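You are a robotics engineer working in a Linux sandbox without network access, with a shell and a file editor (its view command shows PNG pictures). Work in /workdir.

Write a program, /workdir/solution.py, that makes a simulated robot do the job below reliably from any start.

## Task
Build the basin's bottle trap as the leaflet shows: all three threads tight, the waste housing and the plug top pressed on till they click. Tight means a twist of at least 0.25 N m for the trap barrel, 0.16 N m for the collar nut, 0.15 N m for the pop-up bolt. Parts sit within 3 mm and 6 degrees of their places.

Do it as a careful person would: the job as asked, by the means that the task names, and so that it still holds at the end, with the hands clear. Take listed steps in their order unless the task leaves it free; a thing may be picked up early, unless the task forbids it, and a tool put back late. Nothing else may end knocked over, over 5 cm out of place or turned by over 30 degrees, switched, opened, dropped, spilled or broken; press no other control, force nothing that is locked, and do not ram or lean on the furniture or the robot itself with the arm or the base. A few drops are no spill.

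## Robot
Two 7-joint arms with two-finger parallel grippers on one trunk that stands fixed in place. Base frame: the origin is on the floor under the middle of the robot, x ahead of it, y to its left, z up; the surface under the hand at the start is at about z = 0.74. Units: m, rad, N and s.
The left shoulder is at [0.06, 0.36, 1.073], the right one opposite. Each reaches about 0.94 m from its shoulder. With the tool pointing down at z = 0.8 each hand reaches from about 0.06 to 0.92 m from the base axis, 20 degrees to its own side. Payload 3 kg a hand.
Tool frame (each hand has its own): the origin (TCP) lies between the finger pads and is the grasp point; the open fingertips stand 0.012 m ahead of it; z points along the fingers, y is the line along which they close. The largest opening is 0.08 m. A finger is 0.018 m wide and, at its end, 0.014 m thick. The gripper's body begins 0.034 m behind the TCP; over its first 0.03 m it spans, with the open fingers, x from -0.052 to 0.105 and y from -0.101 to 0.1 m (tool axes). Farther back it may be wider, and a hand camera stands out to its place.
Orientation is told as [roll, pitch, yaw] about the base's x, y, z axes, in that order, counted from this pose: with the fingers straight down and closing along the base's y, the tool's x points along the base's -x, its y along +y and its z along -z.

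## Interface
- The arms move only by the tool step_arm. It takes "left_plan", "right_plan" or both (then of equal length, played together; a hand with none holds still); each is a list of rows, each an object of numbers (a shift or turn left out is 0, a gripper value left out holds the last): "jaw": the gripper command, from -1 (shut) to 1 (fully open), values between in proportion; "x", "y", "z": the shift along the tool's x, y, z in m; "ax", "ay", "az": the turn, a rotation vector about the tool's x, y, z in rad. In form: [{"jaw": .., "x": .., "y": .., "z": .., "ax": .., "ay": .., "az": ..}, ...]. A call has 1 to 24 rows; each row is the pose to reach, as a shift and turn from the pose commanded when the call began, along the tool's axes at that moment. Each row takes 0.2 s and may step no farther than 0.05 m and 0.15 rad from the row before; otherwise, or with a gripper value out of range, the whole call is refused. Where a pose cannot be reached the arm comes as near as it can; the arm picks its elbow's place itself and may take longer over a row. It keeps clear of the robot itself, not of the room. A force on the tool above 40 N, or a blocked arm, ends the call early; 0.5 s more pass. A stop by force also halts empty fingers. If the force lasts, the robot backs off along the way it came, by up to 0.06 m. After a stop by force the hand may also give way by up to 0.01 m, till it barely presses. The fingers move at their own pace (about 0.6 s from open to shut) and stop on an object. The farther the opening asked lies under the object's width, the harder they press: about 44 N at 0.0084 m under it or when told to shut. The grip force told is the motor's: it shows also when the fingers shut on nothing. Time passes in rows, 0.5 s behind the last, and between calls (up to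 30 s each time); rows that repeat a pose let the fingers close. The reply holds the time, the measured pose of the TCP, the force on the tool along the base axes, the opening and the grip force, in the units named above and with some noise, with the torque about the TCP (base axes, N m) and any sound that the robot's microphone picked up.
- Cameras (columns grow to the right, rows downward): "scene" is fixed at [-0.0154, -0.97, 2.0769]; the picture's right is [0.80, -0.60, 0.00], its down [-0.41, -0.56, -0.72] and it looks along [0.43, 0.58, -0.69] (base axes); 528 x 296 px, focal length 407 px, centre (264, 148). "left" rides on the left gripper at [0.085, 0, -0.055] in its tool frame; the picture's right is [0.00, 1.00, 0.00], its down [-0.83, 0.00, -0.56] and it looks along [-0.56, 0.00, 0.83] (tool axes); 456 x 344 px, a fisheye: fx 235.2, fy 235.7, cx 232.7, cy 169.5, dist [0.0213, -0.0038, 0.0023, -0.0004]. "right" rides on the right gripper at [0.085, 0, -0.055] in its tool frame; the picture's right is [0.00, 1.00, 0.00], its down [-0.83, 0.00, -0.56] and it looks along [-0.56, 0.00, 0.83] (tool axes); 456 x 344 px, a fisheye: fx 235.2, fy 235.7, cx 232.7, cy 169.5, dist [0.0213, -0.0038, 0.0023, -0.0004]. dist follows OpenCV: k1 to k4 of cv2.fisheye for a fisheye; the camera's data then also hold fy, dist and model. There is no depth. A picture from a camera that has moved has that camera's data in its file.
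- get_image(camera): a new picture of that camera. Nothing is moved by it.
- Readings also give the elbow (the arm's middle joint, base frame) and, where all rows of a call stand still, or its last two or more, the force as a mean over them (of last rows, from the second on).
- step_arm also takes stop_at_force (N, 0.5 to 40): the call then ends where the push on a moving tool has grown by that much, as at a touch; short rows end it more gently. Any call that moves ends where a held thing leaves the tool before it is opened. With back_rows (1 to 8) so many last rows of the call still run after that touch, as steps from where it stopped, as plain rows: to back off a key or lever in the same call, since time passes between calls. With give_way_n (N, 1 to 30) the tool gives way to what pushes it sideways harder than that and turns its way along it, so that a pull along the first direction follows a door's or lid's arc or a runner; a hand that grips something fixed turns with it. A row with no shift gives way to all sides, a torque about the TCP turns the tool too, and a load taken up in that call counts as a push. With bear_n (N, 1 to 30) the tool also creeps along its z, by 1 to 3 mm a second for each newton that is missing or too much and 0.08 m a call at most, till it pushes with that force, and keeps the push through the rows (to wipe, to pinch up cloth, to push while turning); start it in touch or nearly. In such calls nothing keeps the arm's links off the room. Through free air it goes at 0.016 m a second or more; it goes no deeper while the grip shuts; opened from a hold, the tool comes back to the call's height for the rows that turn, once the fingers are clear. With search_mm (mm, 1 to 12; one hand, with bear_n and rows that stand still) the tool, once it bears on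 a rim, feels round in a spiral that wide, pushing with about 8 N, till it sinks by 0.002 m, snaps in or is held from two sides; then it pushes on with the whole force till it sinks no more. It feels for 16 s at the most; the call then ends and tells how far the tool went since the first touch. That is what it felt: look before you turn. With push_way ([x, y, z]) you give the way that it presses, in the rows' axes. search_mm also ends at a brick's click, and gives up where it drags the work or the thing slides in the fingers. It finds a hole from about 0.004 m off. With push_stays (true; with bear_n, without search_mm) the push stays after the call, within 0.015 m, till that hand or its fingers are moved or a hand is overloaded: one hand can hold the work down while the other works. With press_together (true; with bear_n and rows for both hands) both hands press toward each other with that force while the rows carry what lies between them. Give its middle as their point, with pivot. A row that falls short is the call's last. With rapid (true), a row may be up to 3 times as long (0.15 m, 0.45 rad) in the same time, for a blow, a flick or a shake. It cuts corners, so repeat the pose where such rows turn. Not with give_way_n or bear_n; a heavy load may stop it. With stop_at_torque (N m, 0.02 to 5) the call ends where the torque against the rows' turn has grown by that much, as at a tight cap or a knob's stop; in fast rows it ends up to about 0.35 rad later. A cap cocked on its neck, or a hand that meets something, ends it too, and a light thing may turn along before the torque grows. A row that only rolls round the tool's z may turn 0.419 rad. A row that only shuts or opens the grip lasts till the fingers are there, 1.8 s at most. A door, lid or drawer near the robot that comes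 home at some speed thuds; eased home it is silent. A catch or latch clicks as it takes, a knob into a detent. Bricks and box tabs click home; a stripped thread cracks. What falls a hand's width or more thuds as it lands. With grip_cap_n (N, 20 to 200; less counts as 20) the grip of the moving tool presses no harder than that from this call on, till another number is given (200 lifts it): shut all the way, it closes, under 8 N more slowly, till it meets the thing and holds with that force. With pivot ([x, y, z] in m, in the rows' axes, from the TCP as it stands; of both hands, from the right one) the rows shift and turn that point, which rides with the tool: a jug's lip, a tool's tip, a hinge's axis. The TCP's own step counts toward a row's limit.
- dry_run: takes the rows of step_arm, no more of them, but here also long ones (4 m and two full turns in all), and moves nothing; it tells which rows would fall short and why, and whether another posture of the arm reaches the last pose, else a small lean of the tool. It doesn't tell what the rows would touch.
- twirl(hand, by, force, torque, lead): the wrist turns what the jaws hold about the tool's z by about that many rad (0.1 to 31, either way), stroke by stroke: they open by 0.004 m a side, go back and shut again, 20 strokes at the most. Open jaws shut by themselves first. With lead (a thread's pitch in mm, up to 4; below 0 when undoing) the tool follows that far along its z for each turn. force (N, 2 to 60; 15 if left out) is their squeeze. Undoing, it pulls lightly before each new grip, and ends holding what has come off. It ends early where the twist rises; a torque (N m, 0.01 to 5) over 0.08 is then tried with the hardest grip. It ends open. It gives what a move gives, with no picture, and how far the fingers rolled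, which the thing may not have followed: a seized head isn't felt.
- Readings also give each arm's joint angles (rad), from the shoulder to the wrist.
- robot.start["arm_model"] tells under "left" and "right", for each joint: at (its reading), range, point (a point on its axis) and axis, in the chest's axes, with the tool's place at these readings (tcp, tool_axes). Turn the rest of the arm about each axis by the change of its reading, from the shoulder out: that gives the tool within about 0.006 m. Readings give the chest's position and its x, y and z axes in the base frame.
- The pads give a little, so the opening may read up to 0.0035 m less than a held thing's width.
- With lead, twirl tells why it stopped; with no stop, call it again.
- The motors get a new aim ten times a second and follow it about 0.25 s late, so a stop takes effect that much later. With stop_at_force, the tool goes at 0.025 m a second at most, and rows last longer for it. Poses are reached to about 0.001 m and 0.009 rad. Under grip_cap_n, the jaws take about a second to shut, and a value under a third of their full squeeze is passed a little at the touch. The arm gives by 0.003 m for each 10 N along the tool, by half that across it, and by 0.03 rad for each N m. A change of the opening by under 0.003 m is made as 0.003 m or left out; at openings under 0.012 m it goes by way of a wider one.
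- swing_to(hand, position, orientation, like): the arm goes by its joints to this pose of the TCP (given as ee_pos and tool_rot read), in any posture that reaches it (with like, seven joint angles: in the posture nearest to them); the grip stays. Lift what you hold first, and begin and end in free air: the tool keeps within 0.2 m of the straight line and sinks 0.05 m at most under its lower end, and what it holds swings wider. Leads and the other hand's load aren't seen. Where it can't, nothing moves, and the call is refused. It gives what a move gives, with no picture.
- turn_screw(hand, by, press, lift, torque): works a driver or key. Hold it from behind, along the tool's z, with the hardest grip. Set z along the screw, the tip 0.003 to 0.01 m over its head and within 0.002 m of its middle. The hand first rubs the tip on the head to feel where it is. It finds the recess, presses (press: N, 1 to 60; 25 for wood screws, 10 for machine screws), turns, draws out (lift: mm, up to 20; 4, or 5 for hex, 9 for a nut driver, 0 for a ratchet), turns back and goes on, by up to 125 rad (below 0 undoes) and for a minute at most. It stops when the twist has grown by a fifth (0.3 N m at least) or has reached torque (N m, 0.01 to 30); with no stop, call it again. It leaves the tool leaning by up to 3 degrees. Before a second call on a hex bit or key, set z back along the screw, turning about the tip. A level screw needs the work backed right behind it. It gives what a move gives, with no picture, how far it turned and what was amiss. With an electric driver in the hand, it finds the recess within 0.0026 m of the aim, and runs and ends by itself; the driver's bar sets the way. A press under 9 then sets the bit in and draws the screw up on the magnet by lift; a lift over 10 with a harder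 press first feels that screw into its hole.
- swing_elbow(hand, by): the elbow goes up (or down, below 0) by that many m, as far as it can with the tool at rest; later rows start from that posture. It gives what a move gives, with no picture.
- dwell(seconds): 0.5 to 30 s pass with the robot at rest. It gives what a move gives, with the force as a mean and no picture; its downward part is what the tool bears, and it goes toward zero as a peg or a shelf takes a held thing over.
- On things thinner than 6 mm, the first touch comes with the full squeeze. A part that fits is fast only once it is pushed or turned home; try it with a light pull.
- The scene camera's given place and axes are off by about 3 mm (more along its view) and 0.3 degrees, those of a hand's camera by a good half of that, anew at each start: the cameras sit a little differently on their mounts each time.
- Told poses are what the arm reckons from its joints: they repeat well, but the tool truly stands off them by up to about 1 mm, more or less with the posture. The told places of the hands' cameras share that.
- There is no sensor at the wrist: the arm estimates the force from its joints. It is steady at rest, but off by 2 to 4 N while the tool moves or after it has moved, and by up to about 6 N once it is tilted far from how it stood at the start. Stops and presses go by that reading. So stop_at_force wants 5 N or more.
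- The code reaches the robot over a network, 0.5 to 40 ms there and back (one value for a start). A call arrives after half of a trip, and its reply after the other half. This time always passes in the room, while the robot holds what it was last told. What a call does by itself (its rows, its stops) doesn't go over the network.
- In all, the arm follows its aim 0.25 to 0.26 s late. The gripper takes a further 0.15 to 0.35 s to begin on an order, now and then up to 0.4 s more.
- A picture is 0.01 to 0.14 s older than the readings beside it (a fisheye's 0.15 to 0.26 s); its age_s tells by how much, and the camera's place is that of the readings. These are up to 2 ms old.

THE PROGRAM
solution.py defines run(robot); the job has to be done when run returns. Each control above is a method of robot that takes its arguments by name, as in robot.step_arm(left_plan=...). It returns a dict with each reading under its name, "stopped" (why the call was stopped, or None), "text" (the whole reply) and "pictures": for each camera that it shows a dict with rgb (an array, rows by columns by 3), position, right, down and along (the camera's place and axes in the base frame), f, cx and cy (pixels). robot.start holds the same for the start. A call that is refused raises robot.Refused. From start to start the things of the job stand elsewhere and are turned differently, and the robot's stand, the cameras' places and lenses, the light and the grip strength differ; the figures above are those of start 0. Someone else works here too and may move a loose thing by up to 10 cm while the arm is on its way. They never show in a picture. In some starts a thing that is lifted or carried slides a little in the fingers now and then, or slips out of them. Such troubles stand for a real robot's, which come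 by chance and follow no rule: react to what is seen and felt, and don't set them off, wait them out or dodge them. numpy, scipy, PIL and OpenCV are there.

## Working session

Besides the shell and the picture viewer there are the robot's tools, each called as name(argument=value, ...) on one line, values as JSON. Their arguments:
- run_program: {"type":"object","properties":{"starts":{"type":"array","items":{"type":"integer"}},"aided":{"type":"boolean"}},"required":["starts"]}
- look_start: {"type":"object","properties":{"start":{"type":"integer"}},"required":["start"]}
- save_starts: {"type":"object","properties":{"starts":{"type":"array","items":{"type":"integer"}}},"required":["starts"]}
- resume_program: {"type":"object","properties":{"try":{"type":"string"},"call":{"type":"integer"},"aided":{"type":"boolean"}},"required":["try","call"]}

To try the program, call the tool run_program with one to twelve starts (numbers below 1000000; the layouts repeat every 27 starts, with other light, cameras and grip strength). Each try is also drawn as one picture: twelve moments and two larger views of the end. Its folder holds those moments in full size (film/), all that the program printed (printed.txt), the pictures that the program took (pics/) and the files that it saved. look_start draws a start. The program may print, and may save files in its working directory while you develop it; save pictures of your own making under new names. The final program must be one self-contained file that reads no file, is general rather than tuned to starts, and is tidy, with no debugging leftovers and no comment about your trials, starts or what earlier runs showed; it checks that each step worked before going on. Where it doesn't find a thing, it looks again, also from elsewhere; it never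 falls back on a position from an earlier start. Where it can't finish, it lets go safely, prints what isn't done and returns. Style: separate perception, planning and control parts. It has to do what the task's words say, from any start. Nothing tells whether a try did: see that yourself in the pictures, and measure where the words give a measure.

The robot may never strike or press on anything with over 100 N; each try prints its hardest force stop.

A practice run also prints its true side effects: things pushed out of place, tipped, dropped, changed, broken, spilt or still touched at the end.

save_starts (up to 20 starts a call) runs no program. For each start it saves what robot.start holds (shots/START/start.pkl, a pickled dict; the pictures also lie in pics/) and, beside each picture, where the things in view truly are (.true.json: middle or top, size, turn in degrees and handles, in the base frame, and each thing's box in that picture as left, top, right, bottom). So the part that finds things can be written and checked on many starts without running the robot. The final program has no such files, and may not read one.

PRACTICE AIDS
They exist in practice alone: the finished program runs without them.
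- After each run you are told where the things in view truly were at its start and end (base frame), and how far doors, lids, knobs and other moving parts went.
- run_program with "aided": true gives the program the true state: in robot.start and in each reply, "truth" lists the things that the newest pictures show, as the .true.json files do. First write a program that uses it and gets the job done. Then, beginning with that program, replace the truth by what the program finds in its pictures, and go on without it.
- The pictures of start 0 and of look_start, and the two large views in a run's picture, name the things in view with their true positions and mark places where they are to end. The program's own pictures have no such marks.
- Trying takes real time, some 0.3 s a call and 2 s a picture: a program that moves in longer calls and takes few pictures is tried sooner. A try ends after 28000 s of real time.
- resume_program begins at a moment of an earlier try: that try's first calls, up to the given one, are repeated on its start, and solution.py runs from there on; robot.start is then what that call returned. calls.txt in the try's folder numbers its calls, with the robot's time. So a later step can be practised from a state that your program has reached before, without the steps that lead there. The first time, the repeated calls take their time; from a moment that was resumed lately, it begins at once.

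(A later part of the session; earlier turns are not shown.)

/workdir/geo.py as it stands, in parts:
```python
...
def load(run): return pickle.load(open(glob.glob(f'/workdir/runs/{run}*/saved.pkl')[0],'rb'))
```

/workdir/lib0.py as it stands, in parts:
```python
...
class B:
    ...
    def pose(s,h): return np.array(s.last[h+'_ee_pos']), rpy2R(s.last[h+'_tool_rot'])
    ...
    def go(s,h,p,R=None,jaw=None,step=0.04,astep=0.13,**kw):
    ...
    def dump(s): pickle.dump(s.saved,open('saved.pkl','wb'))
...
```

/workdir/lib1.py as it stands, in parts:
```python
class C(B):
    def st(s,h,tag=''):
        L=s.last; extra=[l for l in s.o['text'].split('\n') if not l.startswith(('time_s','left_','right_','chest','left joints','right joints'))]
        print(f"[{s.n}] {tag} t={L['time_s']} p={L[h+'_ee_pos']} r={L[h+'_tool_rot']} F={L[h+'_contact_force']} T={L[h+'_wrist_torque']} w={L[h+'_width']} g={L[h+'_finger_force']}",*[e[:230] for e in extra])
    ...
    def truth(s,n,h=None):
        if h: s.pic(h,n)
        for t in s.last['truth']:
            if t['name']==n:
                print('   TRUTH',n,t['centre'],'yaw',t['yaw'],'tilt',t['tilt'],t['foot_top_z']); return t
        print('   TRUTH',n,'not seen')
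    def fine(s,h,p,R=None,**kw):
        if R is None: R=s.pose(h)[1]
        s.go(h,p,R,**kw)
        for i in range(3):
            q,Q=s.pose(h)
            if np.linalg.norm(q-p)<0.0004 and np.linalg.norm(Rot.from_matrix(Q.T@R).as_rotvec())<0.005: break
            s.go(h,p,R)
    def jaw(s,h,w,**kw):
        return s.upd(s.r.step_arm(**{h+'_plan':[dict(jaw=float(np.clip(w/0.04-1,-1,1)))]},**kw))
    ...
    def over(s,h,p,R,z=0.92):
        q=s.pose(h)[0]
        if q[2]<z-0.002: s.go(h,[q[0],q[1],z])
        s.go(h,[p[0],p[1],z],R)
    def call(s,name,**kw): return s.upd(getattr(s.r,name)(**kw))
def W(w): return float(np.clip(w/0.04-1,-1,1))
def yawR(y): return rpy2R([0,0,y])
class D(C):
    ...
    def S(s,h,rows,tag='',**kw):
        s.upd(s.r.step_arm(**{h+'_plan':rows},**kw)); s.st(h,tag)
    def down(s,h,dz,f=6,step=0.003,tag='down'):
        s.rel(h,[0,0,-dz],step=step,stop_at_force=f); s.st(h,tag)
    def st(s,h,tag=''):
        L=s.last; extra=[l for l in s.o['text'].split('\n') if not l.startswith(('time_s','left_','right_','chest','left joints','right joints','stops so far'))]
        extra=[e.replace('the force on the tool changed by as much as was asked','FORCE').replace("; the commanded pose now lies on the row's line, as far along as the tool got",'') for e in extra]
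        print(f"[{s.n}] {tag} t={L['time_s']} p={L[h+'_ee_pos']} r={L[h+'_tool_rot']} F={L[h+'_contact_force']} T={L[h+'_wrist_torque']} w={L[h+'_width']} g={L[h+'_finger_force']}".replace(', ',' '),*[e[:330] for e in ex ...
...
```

View /workdir/tmp/a.png

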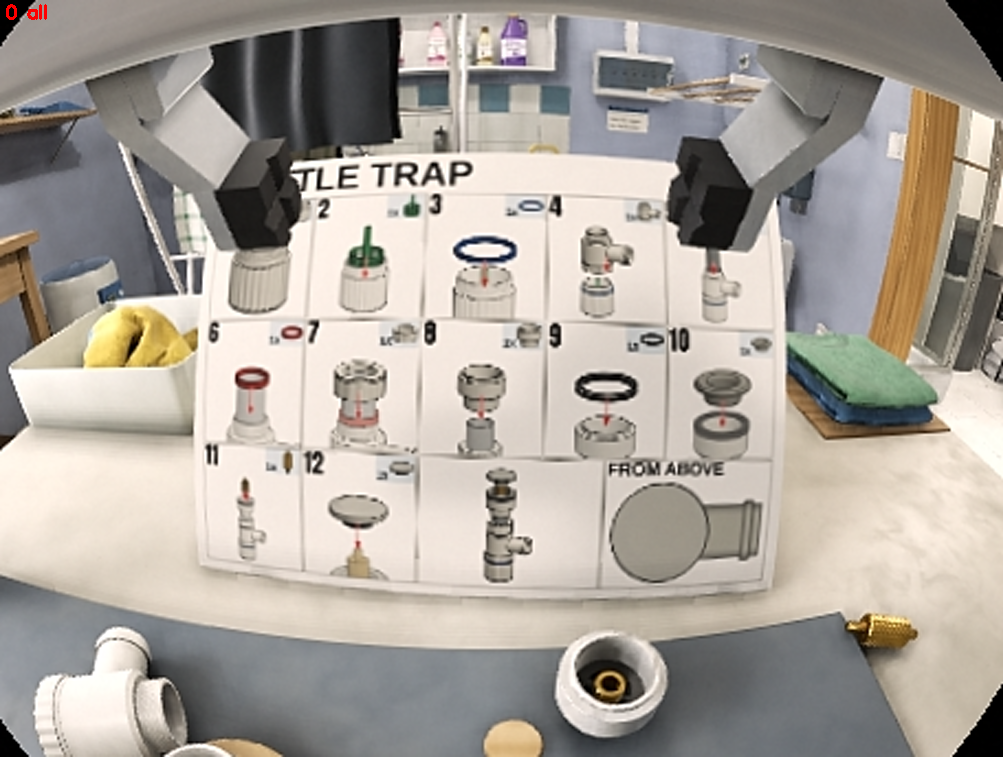

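View /workdir/tmp/b.png

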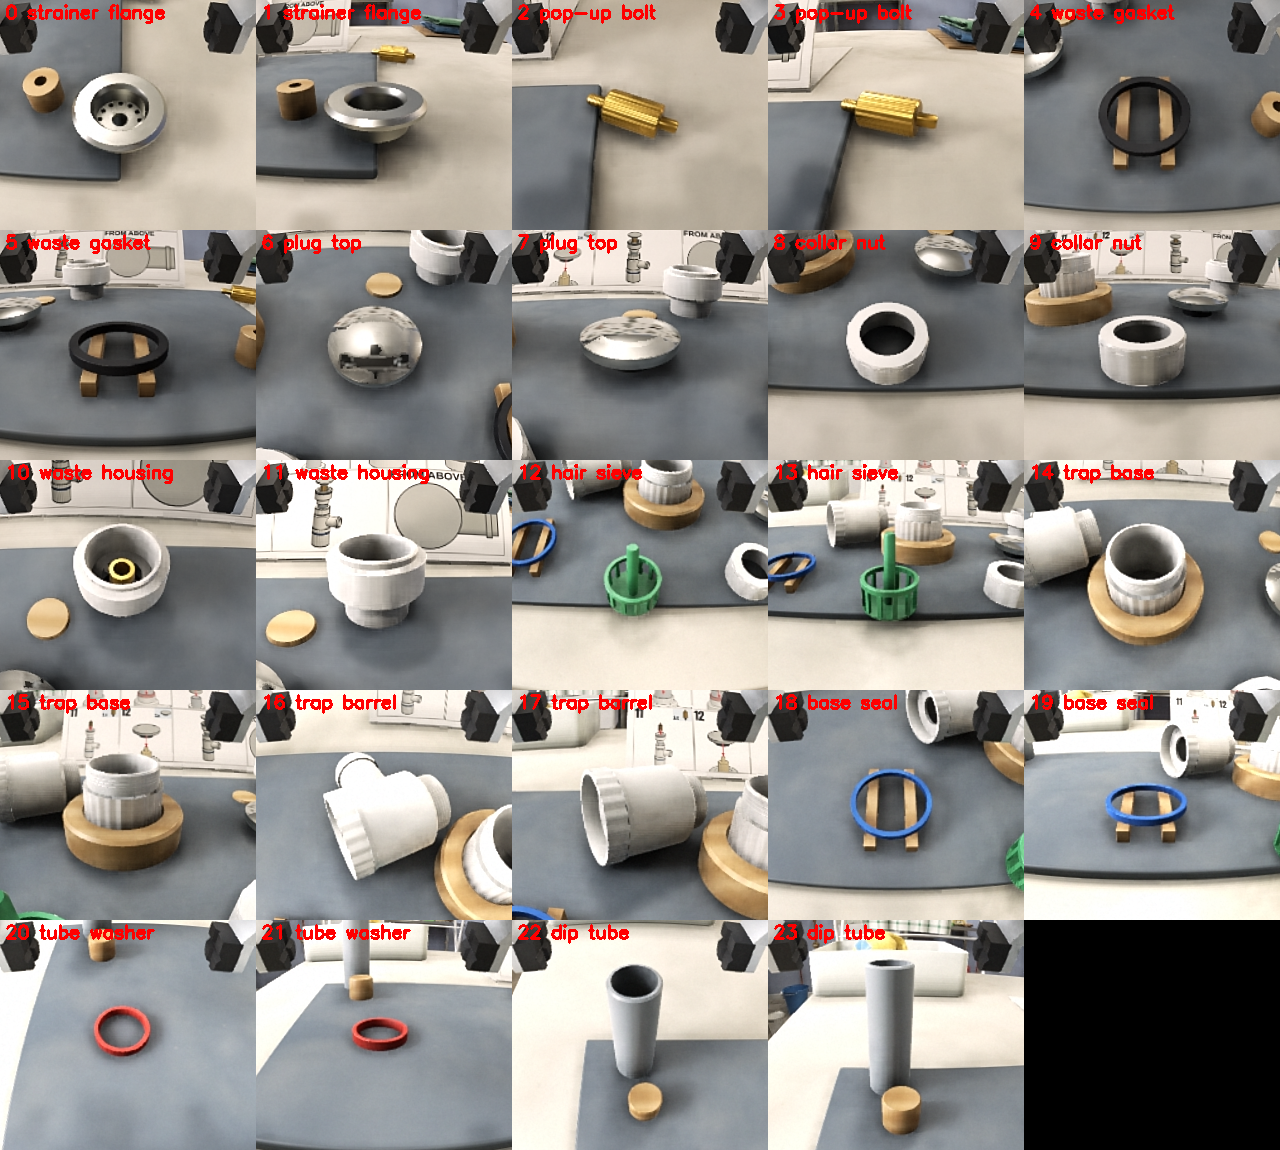

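```bash
cd /workdir; cat > e8.py <<'E'
def run(robot):
    b=D(robot); h='left'
    b.go(h,[0.69,0.28,0.90],yawR(0),jaw=W(0.06))
    c=np.array([0.700,0.280,0.8195])
    b.go(h,c+Z*0.03,yawR(-0.3)); b.fine(h,c,yawR(-0.3),step=0.01); b.jaw(h,0,grip_cap_n=200); b.st(h,'grip'); b.truth('trap barrel',h)
    B0=np.array([0.74,0.02,0])
    b.over(h,B0,yawR(0),0.91); b.fine(h,B0+Z*0.885,yawR(0),step=0.01); b.truth('trap barrel',h)
    b.down(h,0.025,8,0.002); b.truth('trap barrel',h); b.truth('trap base'); b.truth('base seal')
    for i in range(3):
        b.call('twirl',hand=h,by=3.0,force=30,lead=3.0,torque=0.3); b.st(h,'twirl'); b.truth('trap barrel',h); b.truth('trap base')
    b.dump()
E
cat lib0.py lib1.py e8.py > solution.py
```

```text
(no output)
```

resume_program(try="010_start7", call=50, aided=true)

```text
start 7: the program ran to its end; ended at 132 s after 20 calls; force stops 0; side effects: none; picture: runs/011_start7/film.png
truly, at the start (base frame, m): hair sieve middle [0.637, 0.0, 0.777], turned -66.0 degrees; base seal middle [0.672, 0.155, 0.759], turned -90.0 degrees; dip tube middle [0.774, 0.129, 0.797], turned -51.0 degrees; tube washer middle [0.743, 0.36, 0.751], turned 114.0 degrees; waste gasket middle [0.672, -0.205, 0.76], turned -90.0 degrees; strainer flange middle [0.789, -0.172, 0.757], turned 176.0 degrees; trap barrel middle [0.62, 0.368, 0.77], turned 153.0 degrees; collar nut middle [0.639, -0.113, 0.758], turned 26.0 degrees; waste housing middle [0.775, -0.067, 0.769], turned 81.0 degrees; pop-up bolt middle [0.706, -0.317, 0.759], turned 85.0 degrees; plug top middle [0.81, -0.326, 0.758], turned -170.0 degrees; trap base middle [0.74, 0.02, 0.776], turned -90.0 degrees; grey draining board middle [0.74, 0.02,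 0.755], turned -90.0 degrees
truly, at the end (base frame, m): base seal middle [0.739, 0.019, 0.792], turned -15.0 degrees; dip tube middle [0.774, 0.129, 0.797], turned -51.0 degrees; tube washer middle [0.743, 0.36, 0.751], turned 114.0 degrees; waste gasket middle [0.672, -0.205, 0.76], turned -90.0 degrees; strainer flange middle [0.789, -0.172, 0.757], turned 176.0 degrees; trap barrel middle [0.746, 0.004, 0.836], turned -67.0 degrees; collar nut middle [0.639, -0.113, 0.758], turned 26.0 degrees; waste housing middle [0.775, -0.067, 0.769], turned 81.0 degrees; pop-up bolt middle [0.705, -0.311, 0.759], turned 96.0 degrees; plug top middle [0.81, -0.326, 0.758], turned -170.0 degrees; trap base middle [0.739, 0.02, 0.776], turned -15.0 degrees; grey draining board middle [0.74, 0.02, 0.755], turned -90.0 degrees; bottle trap leaflet middle [1.018, -0.089, 0.873], turned -95.0 degrees; green draining board middle [0.94, 0.084, 0.602], turned 180.0 degrees
[4] grip t=73.2 p=[0.7001 0.28 0.8195] r=[-0.002 0.002 -0.3] F=[-0.6 -1.9 1.1] T=[0.14 -0.09 0.04] w=0.0394 g=29.0
   TRUTH trap barrel [0.705, 0.297, 0.784] yaw 72.0 tilt 0 [0.748, 0.82]
   TRUTH trap barrel [0.739, 0.037, 0.85] yaw 89.0 tilt 0 [0.814, 0.886]
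[13] down t=83.2 p=[0.7401 0.0195 0.8723] r=[0.0 0.003 -0.004] F=[0.9 1.6 0.6] T=[-0.14 0.31 0.03] w=0.0394 g=29.5 stopped in row 10 (left hand): FORCE
   TRUTH trap barrel [0.74, 0.037, 0.837] yaw 89.0 tilt 0 [0.801, 0.873]
   TRUTH trap base [0.74, 0.02, 0.776] yaw -89.0 tilt 0 [0.748, 0.804]
   TRUTH base seal [0.739, 0.02, 0.793] yaw -89.0 tilt 0 [0.79, 0.795]
[15] twirl t=91.3 p=[0.7411 0.0218 0.8711] r=[-0.002 0.0 -3.0] F=[-1.5 0.3 -0.4] T=[0.09 -0.02 0.19] w=0.0605 g=0.0 fingers rolled: 3.002 strokes: 2
   TRUTH trap barrel [0.742, 0.003, 0.836] yaw -83.0 tilt 0 [0.8, 0.872]
   TRUTH trap base [0.74, 0.02, 0.776] yaw -122.0 tilt 0 [0.748, 0.804]
[17] twirl t=107.5 p=[0.7398 0.0197 0.8711] r=[0.004 0.003 2.377] F=[1.2 0.9 -0.3] T=[-0.11 0.21 0.22] w=0.0601 g=0.1 fingers rolled: 3.002 strokes: 2
   TRUTH trap barrel [0.735, 0.036, 0.836] yaw 105.0 tilt 0 [0.8, 0.872]
   TRUTH trap base [0.739, 0.02, 0.776] yaw 120.0 tilt 0 [0.748, 0.804]
[19] twirl t=131.5 p=[0.7397 0.0198 0.871] r=[0.007 0.009 2.51] F=[0.9 0.8 0.1] T=[0.04 0.18 0.02] w=0.0601 g=0.1 fingers rolled: 3.002 strokes: 3
   TRUTH trap barrel [0.746, 0.004, 0.836] yaw -67.0 tilt 0 [0.8, 0.872]
   TRUTH trap base [0.739, 0.02, 0.776] yaw -15.0 tilt 0 [0.748, 0.804]
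```

```bash
cd /workdir; cat > e9.py <<'E'
def run(robot):
    b=D(robot); h='left'
    B0=np.array([0.74,0.02,0])
    def tr():
        b.truth('trap barrel',h); b.truth('trap base'); 
    for i in range(3):
        b.S(h,[dict(az=0.3*k) for k in (0,0,1,2,3,4)],'turn',bear_n=10+5*i); tr()
    for j in range(2):
        b.jaw(h,0.052)
        b.S(h,[dict(az=-0.4*k) for k in range(1,13)],'back'); z=b.pose(h)[0][2]
        b.fine(h,B0+Z*(z+0.001),yawR(1.2)); b.jaw(h,0)
        for i in range(4):
            b.S(h,[dict(az=0.3*k) for k in (0,0,1,2,3,4)],'turn',bear_n=20+8*j); tr()
    b.truth('base seal')
    b.dump()
E
cat lib0.py lib1.py e9.py > solution.py
```

```text
(no output)
```

resume_program(try="011_start7", call=63, aided=true)

```text
start 7: the program ran to its end; ended at 120 s after 36 calls; force stops 0; side effects: bt barrel is still touched; picture: runs/012_start7/film.png
truly, at the start (base frame, m): hair sieve middle [0.637, 0.0, 0.777], turned -66.0 degrees; base seal middle [0.672, 0.155, 0.759], turned -90.0 degrees; dip tube middle [0.774, 0.129, 0.797], turned -51.0 degrees; tube washer middle [0.743, 0.36, 0.751], turned 114.0 degrees; waste gasket middle [0.672, -0.205, 0.76], turned -90.0 degrees; strainer flange middle [0.789, -0.172, 0.757], turned 176.0 degrees; trap barrel middle [0.62, 0.368, 0.77], turned 153.0 degrees; collar nut middle [0.639, -0.113, 0.758], turned 26.0 degrees; waste housing middle [0.775, -0.067, 0.769], turned 81.0 degrees; pop-up bolt middle [0.706, -0.317, 0.759], turned 85.0 degrees; plug top middle [0.81, -0.326, 0.758], turned -170.0 degrees; trap base middle [0.74, 0.02, 0.776], turned -90.0 degrees; grey draining board middle [0.74, 0.02, 0.755], turned -90.0 degrees
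truly, at the end (base frame, m): base seal middle [0.74, 0.019, 0.793], turned -84.0 degrees; dip tube middle [0.774, 0.129, 0.797], turned -51.0 degrees; tube washer middle [0.743, 0.36, 0.751], turned 114.0 degrees; waste gasket middle [0.672, -0.205, 0.76], turned -90.0 degrees; strainer flange middle [0.789, -0.172, 0.757], turned 176.0 degrees; trap barrel middle [0.73, 0.004, 0.836], turned -130.0 degrees; collar nut middle [0.639, -0.113, 0.758], turned 26.0 degrees; waste housing middle [0.775, -0.067, 0.769], turned 81.0 degrees; pop-up bolt middle [0.706, -0.312, 0.759], turned 96.0 degrees; plug top middle [0.81, -0.326, 0.758], turned -170.0 degrees; trap base middle [0.741, 0.019, 0.777], turned -85.0 degrees; grey draining board middle [0.74, 0.02, 0.755], turned -90.0 degrees; bottle trap leaflet middle [1.018, -0.089, 0.873], turned -95.0 degrees; green draining board middle [0.94, 0.084, 0.602], turned 180.0 degrees; face disc middle [0.632, 0.022, 0.43], turned 180.0 degrees
799, 0.872]
   TRUTH trap base [0.74, 0.02, 0.776] yaw -90.0 tilt 0 [0.748, 0.804]
[8] back t=93.4 p=[0.7401 0.0197 0.8628] r=[0.002 -0.002 1.206] F=[-1.0 0.2 4.4] T=[0.08 0.17 -0.01] w=0.0532 g=16.1
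[14] turn t=99.2 p=[0.7407 0.0186 0.8623] r=[0.007 -0.005 0.001] F=[-3.1 1.5 18.7] T=[0.19 0.06 0.11] w=0.053 g=28.8
   TRUTH trap barrel [0.746, 0.036, 0.837] yaw 74.0 tilt 0 [0.8, 0.873]
   TRUTH trap base [0.741, 0.019, 0.776] yaw -82.0 tilt 0 [0.748, 0.804]
[16] turn t=100.9 p=[0.7411 0.0188 0.862] r=[0.004 -0.002 -1.197] F=[-2.4 2.4 19.0] T=[-0.25 0.23 0.16] w=0.053 g=28.2
   TRUTH trap barrel [0.758, 0.021, 0.836] yaw 6.0 tilt 1 [0.8, 0.873]
   TRUTH trap base [0.741, 0.019, 0.776] yaw -83.0 tilt 1 [0.748, 0.804]
[18] turn t=102.9 p=[0.7415 0.0194 0.8613] r=[0.005 -0.002 -2.4] F=[-2.6 2.1 18.6] T=[-0.01 0.18 0.14] w=0.053 g=28.5
   TRUTH trap barrel [0.749, 0.004, 0.836] yaw -63.0 tilt 0 [0.799, 0.872]
   TRUTH trap base [0.741, 0.019, 0.776] yaw -83.0 tilt 0 [0.748, 0.804]
[20] turn t=104.6 p=[0.7412 0.019 0.8609] r=[0.007 0.005 2.679] F=[-0.3 1.3 20.2] T=[-0.17 0.43 0.06] w=0.053 g=28.7
   TRUTH trap barrel [0.729, 0.006, 0.835] yaw -132.0 tilt 0 [0.799, 0.872]
   TRUTH trap base [0.741, 0.019, 0.776] yaw -83.0 tilt 0 [0.748, 0.804]
[23] back t=109.2 p=[0.7405 0.0193 0.8618] r=[0.017 -0.009 1.19] F=[-5.9 1.8 21.3] T=[0.5 0.63 -0.08] w=0.0532 g=18.2
[29] turn t=115.2 p=[0.7427 0.0207 0.8618] r=[0.005 -0.03 0.005] F=[-7.6 6.2 27.6] T=[0.55 0.21 0.03] w=0.053 g=28.5
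   TRUTH trap barrel [0.747, 0.037, 0.837] yaw 75.0 tilt 2 [0.799, 0.875]
   TRUTH trap base [0.741, 0.02, 0.777] yaw -82.0 tilt 2 [0.747, 0.806]
[31] turn t=116.9 p=[0.7426 0.0183 0.8612] r=[0.014 -0.037 -1.199] F=[-3.5 0.8 25.0] T=[-0.23 0.35 0.08] w=0.053 g=28.6
   TRUTH trap barrel [0.76, 0.02, 0.836] yaw 7.0 tilt 2 [0.799, 0.874]
   TRUTH trap base [0.741, 0.019, 0.776] yaw -84.0 tilt 2 [0.747, 0.806]
[33] turn t=118.7 p=[0.743 0.0182 0.8602] r=[0.042 0.0 -2.397] F=[-7.2 2.8 28.4] T=[-0.28 0.15 0.04] w=0.053 g=28.1
   TRUTH trap barrel [0.75, 0.003, 0.836] yaw -61.0 tilt 2 [0.798, 0.873]
   TRUTH trap base [0.741, 0.019, 0.776] yaw -84.0 tilt 2 [0.747, 0.805]
[35] turn t=120.4 p=[0.7418 0.0162 0.8601] r=[0.038 0.03 2.688] F=[-6.6 0.9 29.3] T=[-0.95 0.9 0.1] w=0.053 g=28.6
   TRUTH trap barrel [0.73, 0.004, 0.836] yaw -130.0 tilt 2 [0.798, 0.874]
   TRUTH trap base [0.741, 0.019, 0.777] yaw -85.0 tilt 2 [0.748, 0.806]
   TRUTH base seal [0.74, 0.019, 0.793] yaw -84.0 tilt 2 [0.789, 0.797]
```

```bash
cd /workdir; cat runs/012_start7/printed.txt
```

```text
[1] turn t=84.9 p=[0.7399 0.0197 0.8719] r=[-0.004 -0.004 -1.201] F=[-0.7 -1.8 9.1] T=[0.3 0.12 0.08] w=0.0394 g=28.7
   TRUTH trap barrel [0.756, 0.026, 0.836] yaw 20.0 tilt 0 [0.8, 0.873]
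   TRUTH trap base [0.74, 0.02, 0.776] yaw -90.0 tilt 0 [0.748, 0.804]
[3] turn t=86.8 p=[0.74 0.0196 0.8713] r=[0.0 0.0 -2.398] F=[-3.1 0.9 15.0] T=[0.04 0.14 0.25] w=0.0394 g=29.3
   TRUTH trap barrel [0.752, 0.007, 0.836] yaw -48.0 tilt 0 [0.8, 0.872]
   TRUTH trap base [0.74, 0.02, 0.776] yaw -90.0 tilt 0 [0.748, 0.804]
[5] turn t=88.5 p=[0.7407 0.0194 0.8711] r=[0.003 0.005 2.684] F=[-2.3 1.5 20.9] T=[-0.12 0.15 0.23] w=0.0394 g=28.9
   TRUTH trap barrel [0.733, 0.004, 0.836] yaw -117.0 tilt 0 [0.799, 0.872]
   TRUTH trap base [0.74, 0.02, 0.776] yaw -90.0 tilt 0 [0.748, 0.804]
[8] back t=93.4 p=[0.7401 0.0197 0.8628] r=[0.002 -0.002 1.206] F=[-1.0 0.2 4.4] T=[0.08 0.17 -0.01] w=0.0532 g=16.1
[14] turn t=99.2 p=[0.7407 0.0186 0.8623] r=[0.007 -0.005 0.001] F=[-3.1 1.5 18.7] T=[0.19 0.06 0.11] w=0.053 g=28.8
   TRUTH trap barrel [0.746, 0.036, 0.837] yaw 74.0 tilt 0 [0.8, 0.873]
   TRUTH trap base [0.741, 0.019, 0.776] yaw -82.0 tilt 0 [0.748, 0.804]
[16] turn t=100.9 p=[0.7411 0.0188 0.862] r=[0.004 -0.002 -1.197] F=[-2.4 2.4 19.0] T=[-0.25 0.23 0.16] w=0.053 g=28.2
   TRUTH trap barrel [0.758, 0.021, 0.836] yaw 6.0 tilt 1 [0.8, 0.873]
   TRUTH trap base [0.741, 0.019, 0.776] yaw -83.0 tilt 1 [0.748, 0.804]
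[18] turn t=102.9 p=[0.7415 0.0194 0.8613] r=[0.005 -0.002 -2.4] F=[-2.6 2.1 18.6] T=[-0.01 0.18 0.14] w=0.053 g=28.5
   TRUTH trap barrel [0.749, 0.004, 0.836] yaw -63.0 tilt 0 [0.799, 0.872]
   TRUTH trap base [0.741, 0.019, 0.776] yaw -83.0 tilt 0 [0.748, 0.804]
[20] turn t=104.6 p=[0.7412 0.019 0.8609] r=[0.007 0.005 2.679] F=[-0.3 1.3 20.2] T=[-0.17 0.43 0.06] w=0.053 g=28.7
   TRUTH trap barrel [0.729, 0.006, 0.835] yaw -132.0 tilt 0 [0.799, 0.872]
   TRUTH trap base [0.741, 0.019, 0.776] yaw -83.0 tilt 0 [0.748, 0.804]
[23] back t=109.2 p=[0.7405 0.0193 0.8618] r=[0.017 -0.009 1.19] F=[-5.9 1.8 21.3] T=[0.5 0.63 -0.08] w=0.0532 g=18.2
[29] turn t=115.2 p=[0.7427 0.0207 0.8618] r=[0.005 -0.03 0.005] F=[-7.6 6.2 27.6] T=[0.55 0.21 0.03] w=0.053 g=28.5
   TRUTH trap barrel [0.747, 0.037, 0.837] yaw 75.0 tilt 2 [0.799, 0.875]
   TRUTH trap base [0.741, 0.02, 0.777] yaw -82.0 tilt 2 [0.747, 0.806]
[31] turn t=116.9 p=[0.7426 0.0183 0.8612] r=[0.014 -0.037 -1.199] F=[-3.5 0.8 25.0] T=[-0.23 0.35 0.08] w=0.053 g=28.6
   TRUTH trap barrel [0.76, 0.02, 0.836] yaw 7.0 tilt 2 [0.799, 0.874]
   TRUTH trap base [0.741, 0.019, 0.776] yaw -84.0 tilt 2 [0.747, 0.806]
[33] turn t=118.7 p=[0.743 0.0182 0.8602] r=[0.042 0.0 -2.397] F=[-7.2 2.8 28.4] T=[-0.28 0.15 0.04] w=0.053 g=28.1
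   TRUTH trap barrel [0.75, 0.003, 0.836] yaw -61.0 tilt 2 [0.798, 0.873]
   TRUTH trap base [0.741, 0.019, 0.776] yaw -84.0 tilt 2 [0.747, 0.805]
[35] turn t=120.4 p=[0.7418 0.0162 0.8601] r=[0.038 0.03 2.688] F=[-6.6 0.9 29.3] T=[-0.95 0.9 0.1] w=0.053 g=28.6
   TRUTH trap barrel [0.73, 0.004, 0.836] yaw -130.0 tilt 2 [0.798, 0.874]
   TRUTH trap base [0.741, 0.019, 0.777] yaw -85.0 tilt 2 [0.748, 0.806]
   TRUTH base seal [0.74, 0.019, 0.793] yaw -84.0 tilt 2 [0.789, 0.797]
```

```bash
cd /workdir; cat > e9.py <<'E'
def run(robot):
    b=D(robot); h='left'
    B0=np.array([0.74,0.02,0])
    def tr():
        b.truth('trap barrel',h); b.truth('trap base'); 
    for j in range(3):
        F=b.last[h+'_contact_force'][2]; z=b.pose(h)[0][2]
        b.S(h,[dict(z=-F*0.0003)]*2,'unload')
        b.jaw(h,0.052); b.st(h,'open')
        b.S(h,[dict(az=-0.4*k) for k in range(1,13)],'back')
        b.fine(h,B0+Z*(z+0.001),yawR(1.2)); b.jaw(h,0)
        for i in range(4):
            b.S(h,[dict(az=0.3*k) for k in (0,1,2,3,4)],'turn',bear_n=12); tr()
    b.truth('base seal')
    b.dump()
E
cat lib0.py lib1.py e9.py > solution.py
```

```text
(no output)
```

resume_program(try="012_start7", call=69, aided=true)

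```text
start 7: the program ran to its end; ended at 137 s after 48 calls; force stops 0; side effects: bt barrel is still touched; picture: runs/013_start7/film.png
truly, at the start (base frame, m): hair sieve middle [0.637, 0.0, 0.777], turned -66.0 degrees; base seal middle [0.672, 0.155, 0.759], turned -90.0 degrees; dip tube middle [0.774, 0.129, 0.797], turned -51.0 degrees; tube washer middle [0.743, 0.36, 0.751], turned 114.0 degrees; waste gasket middle [0.672, -0.205, 0.76], turned -90.0 degrees; strainer flange middle [0.789, -0.172, 0.757], turned 176.0 degrees; trap barrel middle [0.62, 0.368, 0.77], turned 153.0 degrees; collar nut middle [0.639, -0.113, 0.758], turned 26.0 degrees; waste housing middle [0.775, -0.067, 0.769], turned 81.0 degrees; pop-up bolt middle [0.706, -0.317, 0.759], turned 85.0 degrees; plug top middle [0.81, -0.326, 0.758], turned -170.0 degrees; trap base middle [0.74, 0.02, 0.776], turned -90.0 degrees; grey draining board middle [0.74, 0.02, 0.755], turned -90.0 degrees
truly, at the end (base frame, m): base seal middle [0.74, 0.019, 0.792], turned -84.0 degrees; dip tube middle [0.774, 0.129, 0.797], turned -51.0 degrees; tube washer middle [0.743, 0.36, 0.751], turned 114.0 degrees; waste gasket middle [0.672, -0.205, 0.76], turned -90.0 degrees; strainer flange middle [0.789, -0.172, 0.757], turned 176.0 degrees; trap barrel middle [0.758, 0.017, 0.832], turned -9.0 degrees; collar nut middle [0.639, -0.113, 0.758], turned 26.0 degrees; waste housing middle [0.775, -0.067, 0.769], turned 81.0 degrees; pop-up bolt middle [0.705, -0.312, 0.759], turned 96.0 degrees; plug top middle [0.81, -0.326, 0.758], turned -170.0 degrees; trap base middle [0.741, 0.02, 0.776], turned -85.0 degrees; grey draining board middle [0.74, 0.02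, 0.755], turned -90.0 degrees; bottle trap leaflet middle [1.018, -0.089, 0.873], turned -95.0 degrees; green draining board middle [0.94, 0.084, 0.602], turned 180.0 degrees
.0196 0.8706] r=[0.002 -0.002 0.005] F=[-0.1 0.1 13.3] T=[0.19 0.11 0.17] w=0.0389 g=28.4
   TRUTH trap barrel [0.736, 0.037, 0.835] yaw 105.0 tilt 0 [0.799, 0.871]
   TRUTH trap base [0.74, 0.02, 0.776] yaw -83.0 tilt 0 [0.748, 0.804]
[27] turn t=117.7 p=[0.7412 0.019 0.8705] r=[0.002 0.002 -1.196] F=[0.6 0.1 10.8] T=[-0.16 0.17 0.16] w=0.0389 g=29.0
   TRUTH trap barrel [0.755, 0.03, 0.834] yaw 37.0 tilt 0 [0.798, 0.871]
   TRUTH trap base [0.741, 0.02, 0.776] yaw -84.0 tilt 0 [0.748, 0.804]
[29] turn t=119.2 p=[0.7407 0.0192 0.87] r=[0.004 0.0 -2.395] F=[0.0 0.3 12.5] T=[0.17 0.4 0.16] w=0.0389 g=29.6
   TRUTH trap barrel [0.755, 0.011, 0.834] yaw -32.0 tilt 0 [0.798, 0.87]
   TRUTH trap base [0.741, 0.02, 0.776] yaw -84.0 tilt 0 [0.748, 0.804]
[31] turn t=120.8 p=[0.741 0.0192 0.8699] r=[0.0 -0.002 2.686] F=[-2.0 0.0 14.1] T=[0.0 0.13 0.15] w=0.0389 g=28.5
   TRUTH trap barrel [0.738, 0.003, 0.834] yaw -101.0 tilt 0 [0.797, 0.87]
   TRUTH trap base [0.741, 0.02, 0.776] yaw -85.0 tilt 0 [0.748, 0.804]
[33] unload t=121.7 p=[0.7405 0.02 0.8699] r=[0.002 -0.002 2.686] F=[-0.4 -0.7 6.3] T=[0.05 0.22 0.15] w=0.0389 g=28.9
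[34] open t=123.2 p=[0.7404 0.0199 0.8699] r=[0.0 -0.002 2.686] F=[0.6 -0.5 1.2] T=[0.09 0.16 0.14] w=0.0519 g=0.1
[35] back t=126.1 p=[0.7399 0.0203 0.8667] r=[0.003 -0.002 1.211] F=[-0.1 0.5 0.8] T=[-0.03 0.18 0.03] w=0.0519 g=0.2
[41] turn t=132.3 p=[0.7408 0.0192 0.8701] r=[0.002 0.0 0.007] F=[1.4 -0.4 11.0] T=[0.1 0.25 0.18] w=0.0392 g=28.9
   TRUTH trap barrel [0.724, 0.014, 0.833] yaw -163.0 tilt 0 [0.797, 0.87]
   TRUTH trap base [0.741, 0.019, 0.776] yaw -84.0 tilt 0 [0.748, 0.804]
[43] turn t=133.8 p=[0.7412 0.0187 0.8697] r=[0.0 0.0 -1.195] F=[-1.7 -1.0 11.4] T=[0.15 -0.01 -0.02] w=0.0392 g=28.9
   TRUTH trap barrel [0.73, 0.033, 0.833] yaw 128.0 tilt 0 [0.797, 0.87]
   TRUTH trap base [0.741, 0.019, 0.776] yaw -84.0 tilt 0 [0.748, 0.804]
[45] turn t=135.4 p=[0.741 0.0196 0.8693] r=[0.002 -0.003 -2.391] F=[-0.6 -0.4 12.2] T=[-0.19 0.13 0.22] w=0.0392 g=28.9
   TRUTH trap barrel [0.75, 0.034, 0.833] yaw 60.0 tilt 0 [0.797, 0.869]
   TRUTH trap base [0.741, 0.02, 0.776] yaw -85.0 tilt 0 [0.748, 0.804]
[47] turn t=136.9 p=[0.741 0.0193 0.8689] r=[0.002 -0.003 2.691] F=[-1.5 -0.5 11.4] T=[0.1 0.04 0.04] w=0.0392 g=28.9
   TRUTH trap barrel [0.758, 0.017, 0.832] yaw -9.0 tilt 0 [0.796, 0.868]
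   TRUTH trap base [0.741, 0.02, 0.776] yaw -85.0 tilt 0 [0.748, 0.804]
   TRUTH base seal [0.74, 0.019, 0.792] yaw -84.0 tilt 0 [0.79, 0.795]
```

```bash
cd /workdir; head -30 runs/013_start7/printed.txt
```

```text
[1] unload t=89.4 p=[0.7405 0.0196 0.8711] r=[0.002 0.004 2.684] F=[-0.6 0.9 10.9] T=[-0.18 0.14 0.25] w=0.0394 g=29.1
[2] open t=91.2 p=[0.7405 0.0199 0.8712] r=[0.003 0.004 2.684] F=[-0.1 1.3 0.9] T=[-0.11 0.16 0.25] w=0.0524 g=0.1
[3] back t=94.1 p=[0.7404 0.0208 0.8709] r=[0.0 0.002 1.216] F=[1.0 2.0 8.5] T=[0.08 0.44 0.1] w=0.0524 g=0.2
[9] turn t=100.2 p=[0.742 0.0197 0.8718] r=[-0.007 -0.002 0.007] F=[1.8 -0.5 11.5] T=[0.07 0.3 0.0] w=0.0394 g=29.2
   TRUTH trap barrel [0.756, 0.025, 0.837] yaw 17.0 tilt 1 [0.8, 0.874]
   TRUTH trap base [0.74, 0.019, 0.776] yaw -82.0 tilt 1 [0.748, 0.805]
[11] turn t=101.8 p=[0.7409 0.0174 0.8712] r=[0.0 -0.011 -1.197] F=[-1.0 -1.6 14.5] T=[0.08 0.31 0.05] w=0.0394 g=29.3
   TRUTH trap barrel [0.75, 0.007, 0.836] yaw -52.0 tilt 1 [0.8, 0.873]
   TRUTH trap base [0.74, 0.019, 0.776] yaw -83.0 tilt 1 [0.748, 0.805]
[13] turn t=103.3 p=[0.7401 0.0181 0.871] r=[-0.002 -0.004 -2.4] F=[-4.6 -1.0 10.8] T=[0.28 0.14 0.03] w=0.0394 g=29.2
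   TRUTH trap barrel [0.733, 0.005, 0.836] yaw -121.0 tilt 1 [0.799, 0.873]
   TRUTH trap base [0.741, 0.02, 0.776] yaw -84.0 tilt 1 [0.748, 0.805]
[15] turn t=104.9 p=[0.7405 0.0193 0.8708] r=[0.007 0.005 2.686] F=[-1.8 3.5 13.2] T=[-0.06 0.07 0.09] w=0.0394 g=28.9
   TRUTH trap barrel [0.725, 0.021, 0.836] yaw 170.0 tilt 2 [0.799, 0.874]
   TRUTH trap base [0.741, 0.019, 0.777] yaw -85.0 tilt 2 [0.747, 0.806]
[17] unload t=105.8 p=[0.7406 0.0194 0.8709] r=[0.007 0.002 2.688] F=[-0.5 2.6 6.5] T=[-0.08 0.1 0.06] w=0.0394 g=29.1
[18] open t=107.3 p=[0.7404 0.0192 0.8709] r=[0.007 0.002 2.688] F=[1.0 1.9 0.9] T=[-0.1 0.21 0.07] w=0.0524 g=0.1
[19] back t=110.2 p=[0.7402 0.0195 0.8679] r=[-0.003 0.003 1.206] F=[-0.4 0.4 1.1] T=[-0.02 0.08 0.14] w=0.0524 g=0.0
[25] turn t=116.2 p=[0.7411 0.0196 0.8706] r=[0.002 -0.002 0.005] F=[-0.1 0.1 13.3] T=[0.19 0.11 0.17] w=0.0389 g=28.4
   TRUTH trap barrel [0.736, 0.037, 0.835] yaw 105.0 tilt 0 [0.799, 0.871]
   TRUTH trap base [0.74, 0.02, 0.776] yaw -83.0 tilt 0 [0.748, 0.804]
[27] turn t=117.7 p=[0.7412 0.019 0.8705] r=[0.002 0.002 -1.196] F=[0.6 0.1 10.8] T=[-0.16 0.17 0.16] w=0.0389 g=29.0
   TRUTH trap barrel [0.755, 0.03, 0.834] yaw 37.0 tilt 0 [0.798, 0.871]
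   TRUTH trap base [0.741, 0.02, 0.776] yaw -84.0 tilt 0 [0.748, 0.804]
[29] turn t=119.2 p=[0.7407 0.0192 0.87] r=[0.004 0.0 -2.395] F=[0.0 0.3 12.5] T=[0.17 0.4 0.16] w=0.0389 g=29.6
   TRUTH trap barrel [0.755, 0.011, 0.834] yaw -32.0 tilt 0 [0.798, 0.87]
   TRUTH trap base [0.741, 0.02, 0.776] yaw -84.0 tilt 0 [0.748, 0.804]
[31] turn t=120.8 p=[0.741 0.0192 0.8699] r=[0.0 -0.002 2.686] F=[-2.0 0.0 14.1] T=[0.0 0.13 0.15] w=0.0389 g=28.5
   TRUTH trap barrel [0.738, 0.003, 0.834] yaw -101.0 tilt 0 [0.797, 0.87]
   TRUTH trap base [0.741, 0.02, 0.776] yaw -85.0 tilt 0 [0.748, 0.804]
```

```bash
cd /workdir; cat > e9.py <<'E'
def run(robot):
    b=D(robot); h='left'
    B0=np.array([0.74,0.02,0])
    def tr():
        b.truth('trap barrel',h); b.truth('trap base'); 
    for j in range(1):
        F=b.last[h+'_contact_force'][2]; z=b.pose(h)[0][2]
        b.S(h,[dict(z=-F*0.0005)]*2,'unload')
        b.jaw(h,0.052); b.st(h,'open')
        b.S(h,[dict(az=-0.4*k) for k in range(1,13)],'back')
        b.fine(h,B0+Z*(z+0.000),yawR(1.2)); b.jaw(h,0)
        for i in range(8):
            b.S(h,[dict(az=0.3*k) for k in (0,1,2)],'turn',bear_n=12); tr()
    b.truth('base seal')
    b.dump()
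E
cat lib0.py lib1.py e9.py > solution.py
```

```text
(no output)
```

resume_program(try="013_start7", call=117, aided=true)

```text
start 7: the program ran to its end; ended at 155 s after 24 calls; force stops 0; side effects: bt barrel is still touched; picture: runs/014_start7/film.png
truly, at the start (base frame, m): hair sieve middle [0.637, 0.0, 0.777], turned -66.0 degrees; base seal middle [0.672, 0.155, 0.759], turned -90.0 degrees; dip tube middle [0.774, 0.129, 0.797], turned -51.0 degrees; tube washer middle [0.743, 0.36, 0.751], turned 114.0 degrees; waste gasket middle [0.672, -0.205, 0.76], turned -90.0 degrees; strainer flange middle [0.789, -0.172, 0.757], turned 176.0 degrees; trap barrel middle [0.62, 0.368, 0.77], turned 153.0 degrees; collar nut middle [0.639, -0.113, 0.758], turned 26.0 degrees; waste housing middle [0.775, -0.067, 0.769], turned 81.0 degrees; pop-up bolt middle [0.706, -0.317, 0.759], turned 85.0 degrees; plug top middle [0.81, -0.326, 0.758], turned -170.0 degrees; trap base middle [0.74, 0.02, 0.776], turned -90.0 degrees; grey draining board middle [0.74, 0.02, 0.755], turned -90.0 degrees
truly, at the end (base frame, m): base seal middle [0.741, 0.019, 0.793], turned -102.0 degrees; dip tube middle [0.774, 0.129, 0.797], turned -51.0 degrees; tube washer middle [0.743, 0.36, 0.751], turned 114.0 degrees; waste gasket middle [0.672, -0.205, 0.76], turned -90.0 degrees; strainer flange middle [0.789, -0.172, 0.757], turned 176.0 degrees; trap barrel middle [0.745, 0.036, 0.831], turned 77.0 degrees; collar nut middle [0.639, -0.113, 0.758], turned 26.0 degrees; waste housing middle [0.775, -0.067, 0.769], turned 81.0 degrees; pop-up bolt middle [0.705, -0.312, 0.759], turned 96.0 degrees; plug top middle [0.81, -0.326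, 0.758], turned -170.0 degrees; trap base middle [0.741, 0.02, 0.776], turned -96.0 degrees; grey draining board middle [0.74, 0.02, 0.755], turned -90.0 degrees; bottle trap leaflet middle [1.018, -0.089, 0.873], turned -95.0 degrees; green draining board middle [0.94, 0.084, 0.602], turned 180.0 degrees
r=[0.004 -0.007 2.69] F=[-0.4 -1.8 4.5] T=[0.02 0.1 0.07] w=0.0392 g=28.6
[2] open t=139.0 p=[0.74 0.0197 0.8671] r=[0.004 -0.007 2.691] F=[-0.6 -1.5 0.6] T=[0.16 0.15 0.1] w=0.0521 g=0.1
[3] back t=141.9 p=[0.7395 0.0201 0.8673] r=[0.007 0.005 1.209] F=[1.8 0.1 1.3] T=[-0.02 0.41 0.04] w=0.0521 g=0.0
[9] turn t=146.9 p=[0.7409 0.0197 0.8681] r=[0.002 -0.005 0.597] F=[0.1 1.3 12.1] T=[-0.1 0.52 0.05] w=0.0389 g=28.8
   TRUTH trap barrel [0.753, 0.008, 0.832] yaw -43.0 tilt 0 [0.796, 0.868]
   TRUTH trap base [0.741, 0.02, 0.776] yaw -85.0 tilt 0 [0.748, 0.804]
[11] turn t=148.0 p=[0.7412 0.0194 0.8679] r=[0.002 -0.009 0.0] F=[-0.3 0.0 11.5] T=[0.22 0.35 0.12] w=0.0389 g=29.3
   TRUTH trap barrel [0.744, 0.003, 0.832] yaw -78.0 tilt 0 [0.796, 0.868]
   TRUTH trap base [0.741, 0.02, 0.776] yaw -86.0 tilt 0 [0.748, 0.804]
[13] turn t=149.2 p=[0.7412 0.0189 0.8676] r=[0.003 -0.007 -0.602] F=[0.3 -0.7 12.0] T=[0.01 0.05 0.14] w=0.0389 g=29.2
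   TRUTH trap barrel [0.734, 0.004, 0.832] yaw -112.0 tilt 0 [0.796, 0.868]
   TRUTH trap base [0.741, 0.02, 0.776] yaw -86.0 tilt 0 [0.748, 0.804]
[15] turn t=150.3 p=[0.7407 0.0184 0.8674] r=[0.007 -0.001 -1.203] F=[-0.5 -2.7 12.2] T=[0.27 0.33 0.07] w=0.0389 g=29.3
   TRUTH trap barrel [0.726, 0.01, 0.832] yaw -147.0 tilt 0 [0.795, 0.868]
   TRUTH trap base [0.741, 0.019, 0.776] yaw -86.0 tilt 0 [0.748, 0.804]
[17] turn t=151.4 p=[0.7407 0.019 0.8673] r=[0.007 -0.002 -1.803] F=[-2.8 0.1 12.7] T=[0.0 0.31 0.12] w=0.0389 g=29.1
   TRUTH trap barrel [0.723, 0.02, 0.831] yaw 179.0 tilt 0 [0.795, 0.867]
   TRUTH trap base [0.741, 0.02, 0.776] yaw -86.0 tilt 0 [0.748, 0.804]
[19] turn t=152.6 p=[0.7411 0.0193 0.8672] r=[0.005 0.0 -2.403] F=[-3.2 -1.4 9.5] T=[0.28 -0.14 0.05] w=0.0389 g=28.6
   TRUTH trap barrel [0.727, 0.03, 0.831] yaw 145.0 tilt 0 [0.795, 0.868]
   TRUTH trap base [0.741, 0.02, 0.776] yaw -87.0 tilt 0 [0.748, 0.804]
[21] turn t=153.7 p=[0.7412 0.0186 0.867] r=[-0.002 0.004 -3.007] F=[-1.1 1.3 13.1] T=[-0.1 0.3 0.04] w=0.0389 g=29.3
   TRUTH trap barrel [0.736, 0.035, 0.831] yaw 110.0 tilt 1 [0.795, 0.868]
   TRUTH trap base [0.741, 0.02, 0.776] yaw -87.0 tilt 1 [0.748, 0.805]
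[23] turn t=154.8 p=[0.7406 0.0188 0.8669] r=[-0.003 0.004 2.691] F=[-1.3 1.0 12.1] T=[-0.14 0.38 0.31] w=0.0389 g=29.3
   TRUTH trap barrel [0.745, 0.036, 0.831] yaw 77.0 tilt 1 [0.795, 0.868]
   TRUTH trap base [0.741, 0.02, 0.776] yaw -96.0 tilt 1 [0.748, 0.805]
   TRUTH base seal [0.741, 0.019, 0.793] yaw -102.0 tilt 1 [0.79, 0.796]
```

```bash
cd /workdir; python - <<'E'
import pickle,pprint
s=pickle.load(open('shots/7/start.pkl','rb'))
pprint.pprint(s['arm_model'],width=200)
print({k:v for k,v in s.items() if k not in('arm_model','pictures','truth','text')})
s=pickle.load(open('shots/8/start.pkl','rb'))
print({k:v for k,v in s.items() if k not in('arm_model','pictures','truth','text')})
E
```

```text
{'left': {'at': [0.18989, -0.02827, 0.08465, 2.15374, 0.00349, 1.01543, 0.2714],
          'axis': [[0.0, 0.0, -1.0], [0.1887, 0.982, 0.0], [0.0277, -0.0053, -0.9996], [0.271, 0.9626, 0.0024], [-0.8185, 0.2291, 0.5269], [0.2692, 0.9631, -0.0006], [-0.0002, 0.0007, 1.0]],
          'point': [[0.06, 0.36, 0.0], [0.06, 0.36, 0.0], [0.0512, 0.3617, 0.3159], [0.1306, 0.3393, 0.3182], [0.4867, 0.2394, 0.186], [0.4867, 0.2394, 0.186], [0.5715, 0.2156, 0.079]],
          'range': [[-2.86234, 2.86234], [-1.72788, 1.72788], [-2.86234, 2.86234], [0.10472, 3.03687], [-2.86234, 2.86234], [-0.57596, 3.12414], [-3.64774, 2.07694]],
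          'slides': [False, False, False, False, False, False, False],
          'tcp': [0.5715, 0.2156, -0.021],
          'tool_axes': [[-1.0, 0.0012, -0.0002], [0.0012, 1.0, -0.0007], [0.0002, -0.0007, -1.0]]},
 'right': {'at': [0.14765, -0.12479, 0.09983, 2.17032, 0.01396, 1.09519, 0.24068],
           'axis': [[0.0, 0.0, 1.0], [-0.1471, 0.9891, 0.0], [-0.1231, -0.0183, 0.9922], [-0.2441, 0.9697, -0.0124], [0.8636, 0.2116, -0.4577], [-0.238, 0.9713, 0.0], [0.0002, 0.0, -1.0]],
           'point': [[0.06, -0.36, 0.0], [0.06, -0.36, 0.0], [0.0211, -0.3658, 0.3135], [0.1005, -0.3457, 0.3238], [0.4685, -0.2543, 0.2214], [0.4685, -0.2543, 0.2214], [0.554, -0.2334, 0.1144]],
           'range': [[-2.86234, 2.86234], [-1.72788, 1.72788], [-2.86234, 2.86234], [0.10472, 3.03687], [-2.86234, 2.86234], [-0.57596, 3.12414], [-3.64774, 2.07694]],
           'slides': [False, False, False, False, False, False, False],
           'tcp': [0.554, -0.2334, 0.0144],
           'tool_axes': [[-1.0, 0.0004, -0.0002], [0.0004, 1.0, 0.0], [0.0002, 0.0, -1.0]]}}
{'stopped': None, 'time_s': 0.0, 'left_ee_pos': [0.5716, 0.2152, 1.052], 'left_tool_rot': [0.0, 0.0, -0.002], 'left_contact_force': [0.0, 0.0, 0.0], 'left_wrist_torque': [0.0, 0.0, 0.0], 'left_width': 0.0801, 'left_finger_force': 0.1, 'left_joint angles': [0.19, -0.028, 0.084, 2.154, 0.003, 1.016, 0.271], 'left_elbow': [0.1309, 0.3391, 1.391], 'right_ee_pos': [0.5539, -0.2336, 1.0873], 'right_tool_rot': [0.0, 0.0, 0.0], 'right_contact_force': [0.0, 0.0, 0.0], 'right_wrist_torque': [0.0, 0.0, 0.0], 'right_width': 0.0801, 'right_finger_force': 0.2, 'right_joint angles': [0.148, -0.124, 0.099, 2.169, 0.014, 1.096, 0.241], 'right_elbow': [0.1, -0.3461, 1.3971], 'chest position': [0.0001, -0.0001, 1.0731], 'chest axes': [[1.0, -0.0004, 0.0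], [0.0004, 1.0, 0.0], [0.0, 0.0, 1.0]]}
{'stopped': None, 'time_s': 0.0, 'left_ee_pos': [0.5197, 0.2426, 1.0569], 'left_tool_rot': [0.0, 0.0, 0.0], 'left_contact_force': [0.0, 0.0, 0.0], 'left_wrist_torque': [0.0, 0.0, 0.0], 'left_width': 0.08, 'left_finger_force': 0.1, 'left_joint angles': [0.14, -0.202, 0.106, 2.335, 0.026, 1.009, 0.23], 'left_elbow': [0.0762, 0.3491, 1.399], 'right_ee_pos': [0.563, -0.2086, 1.0821], 'right_tool_rot': [0.0, 0.0, 0.0], 'right_contact_force': [0.0, 0.0, 0.0], 'right_wrist_torque': [0.0, 0.0, 0.0], 'right_width': 0.08, 'right_finger_force': 0.1, 'right_joint angles': [0.188, -0.073, 0.103, 2.128, 0.009, 1.087, 0.286], 'right_elbow': [0.116, -0.3409, 1.394], 'chest position': [0.0001, -0.0, 1.0729], 'chest axes': [[1.0, -0.0004, 0.0], [0.0004, 1.0, 0.0], [0.0, 0.0, 1.0]]}
```

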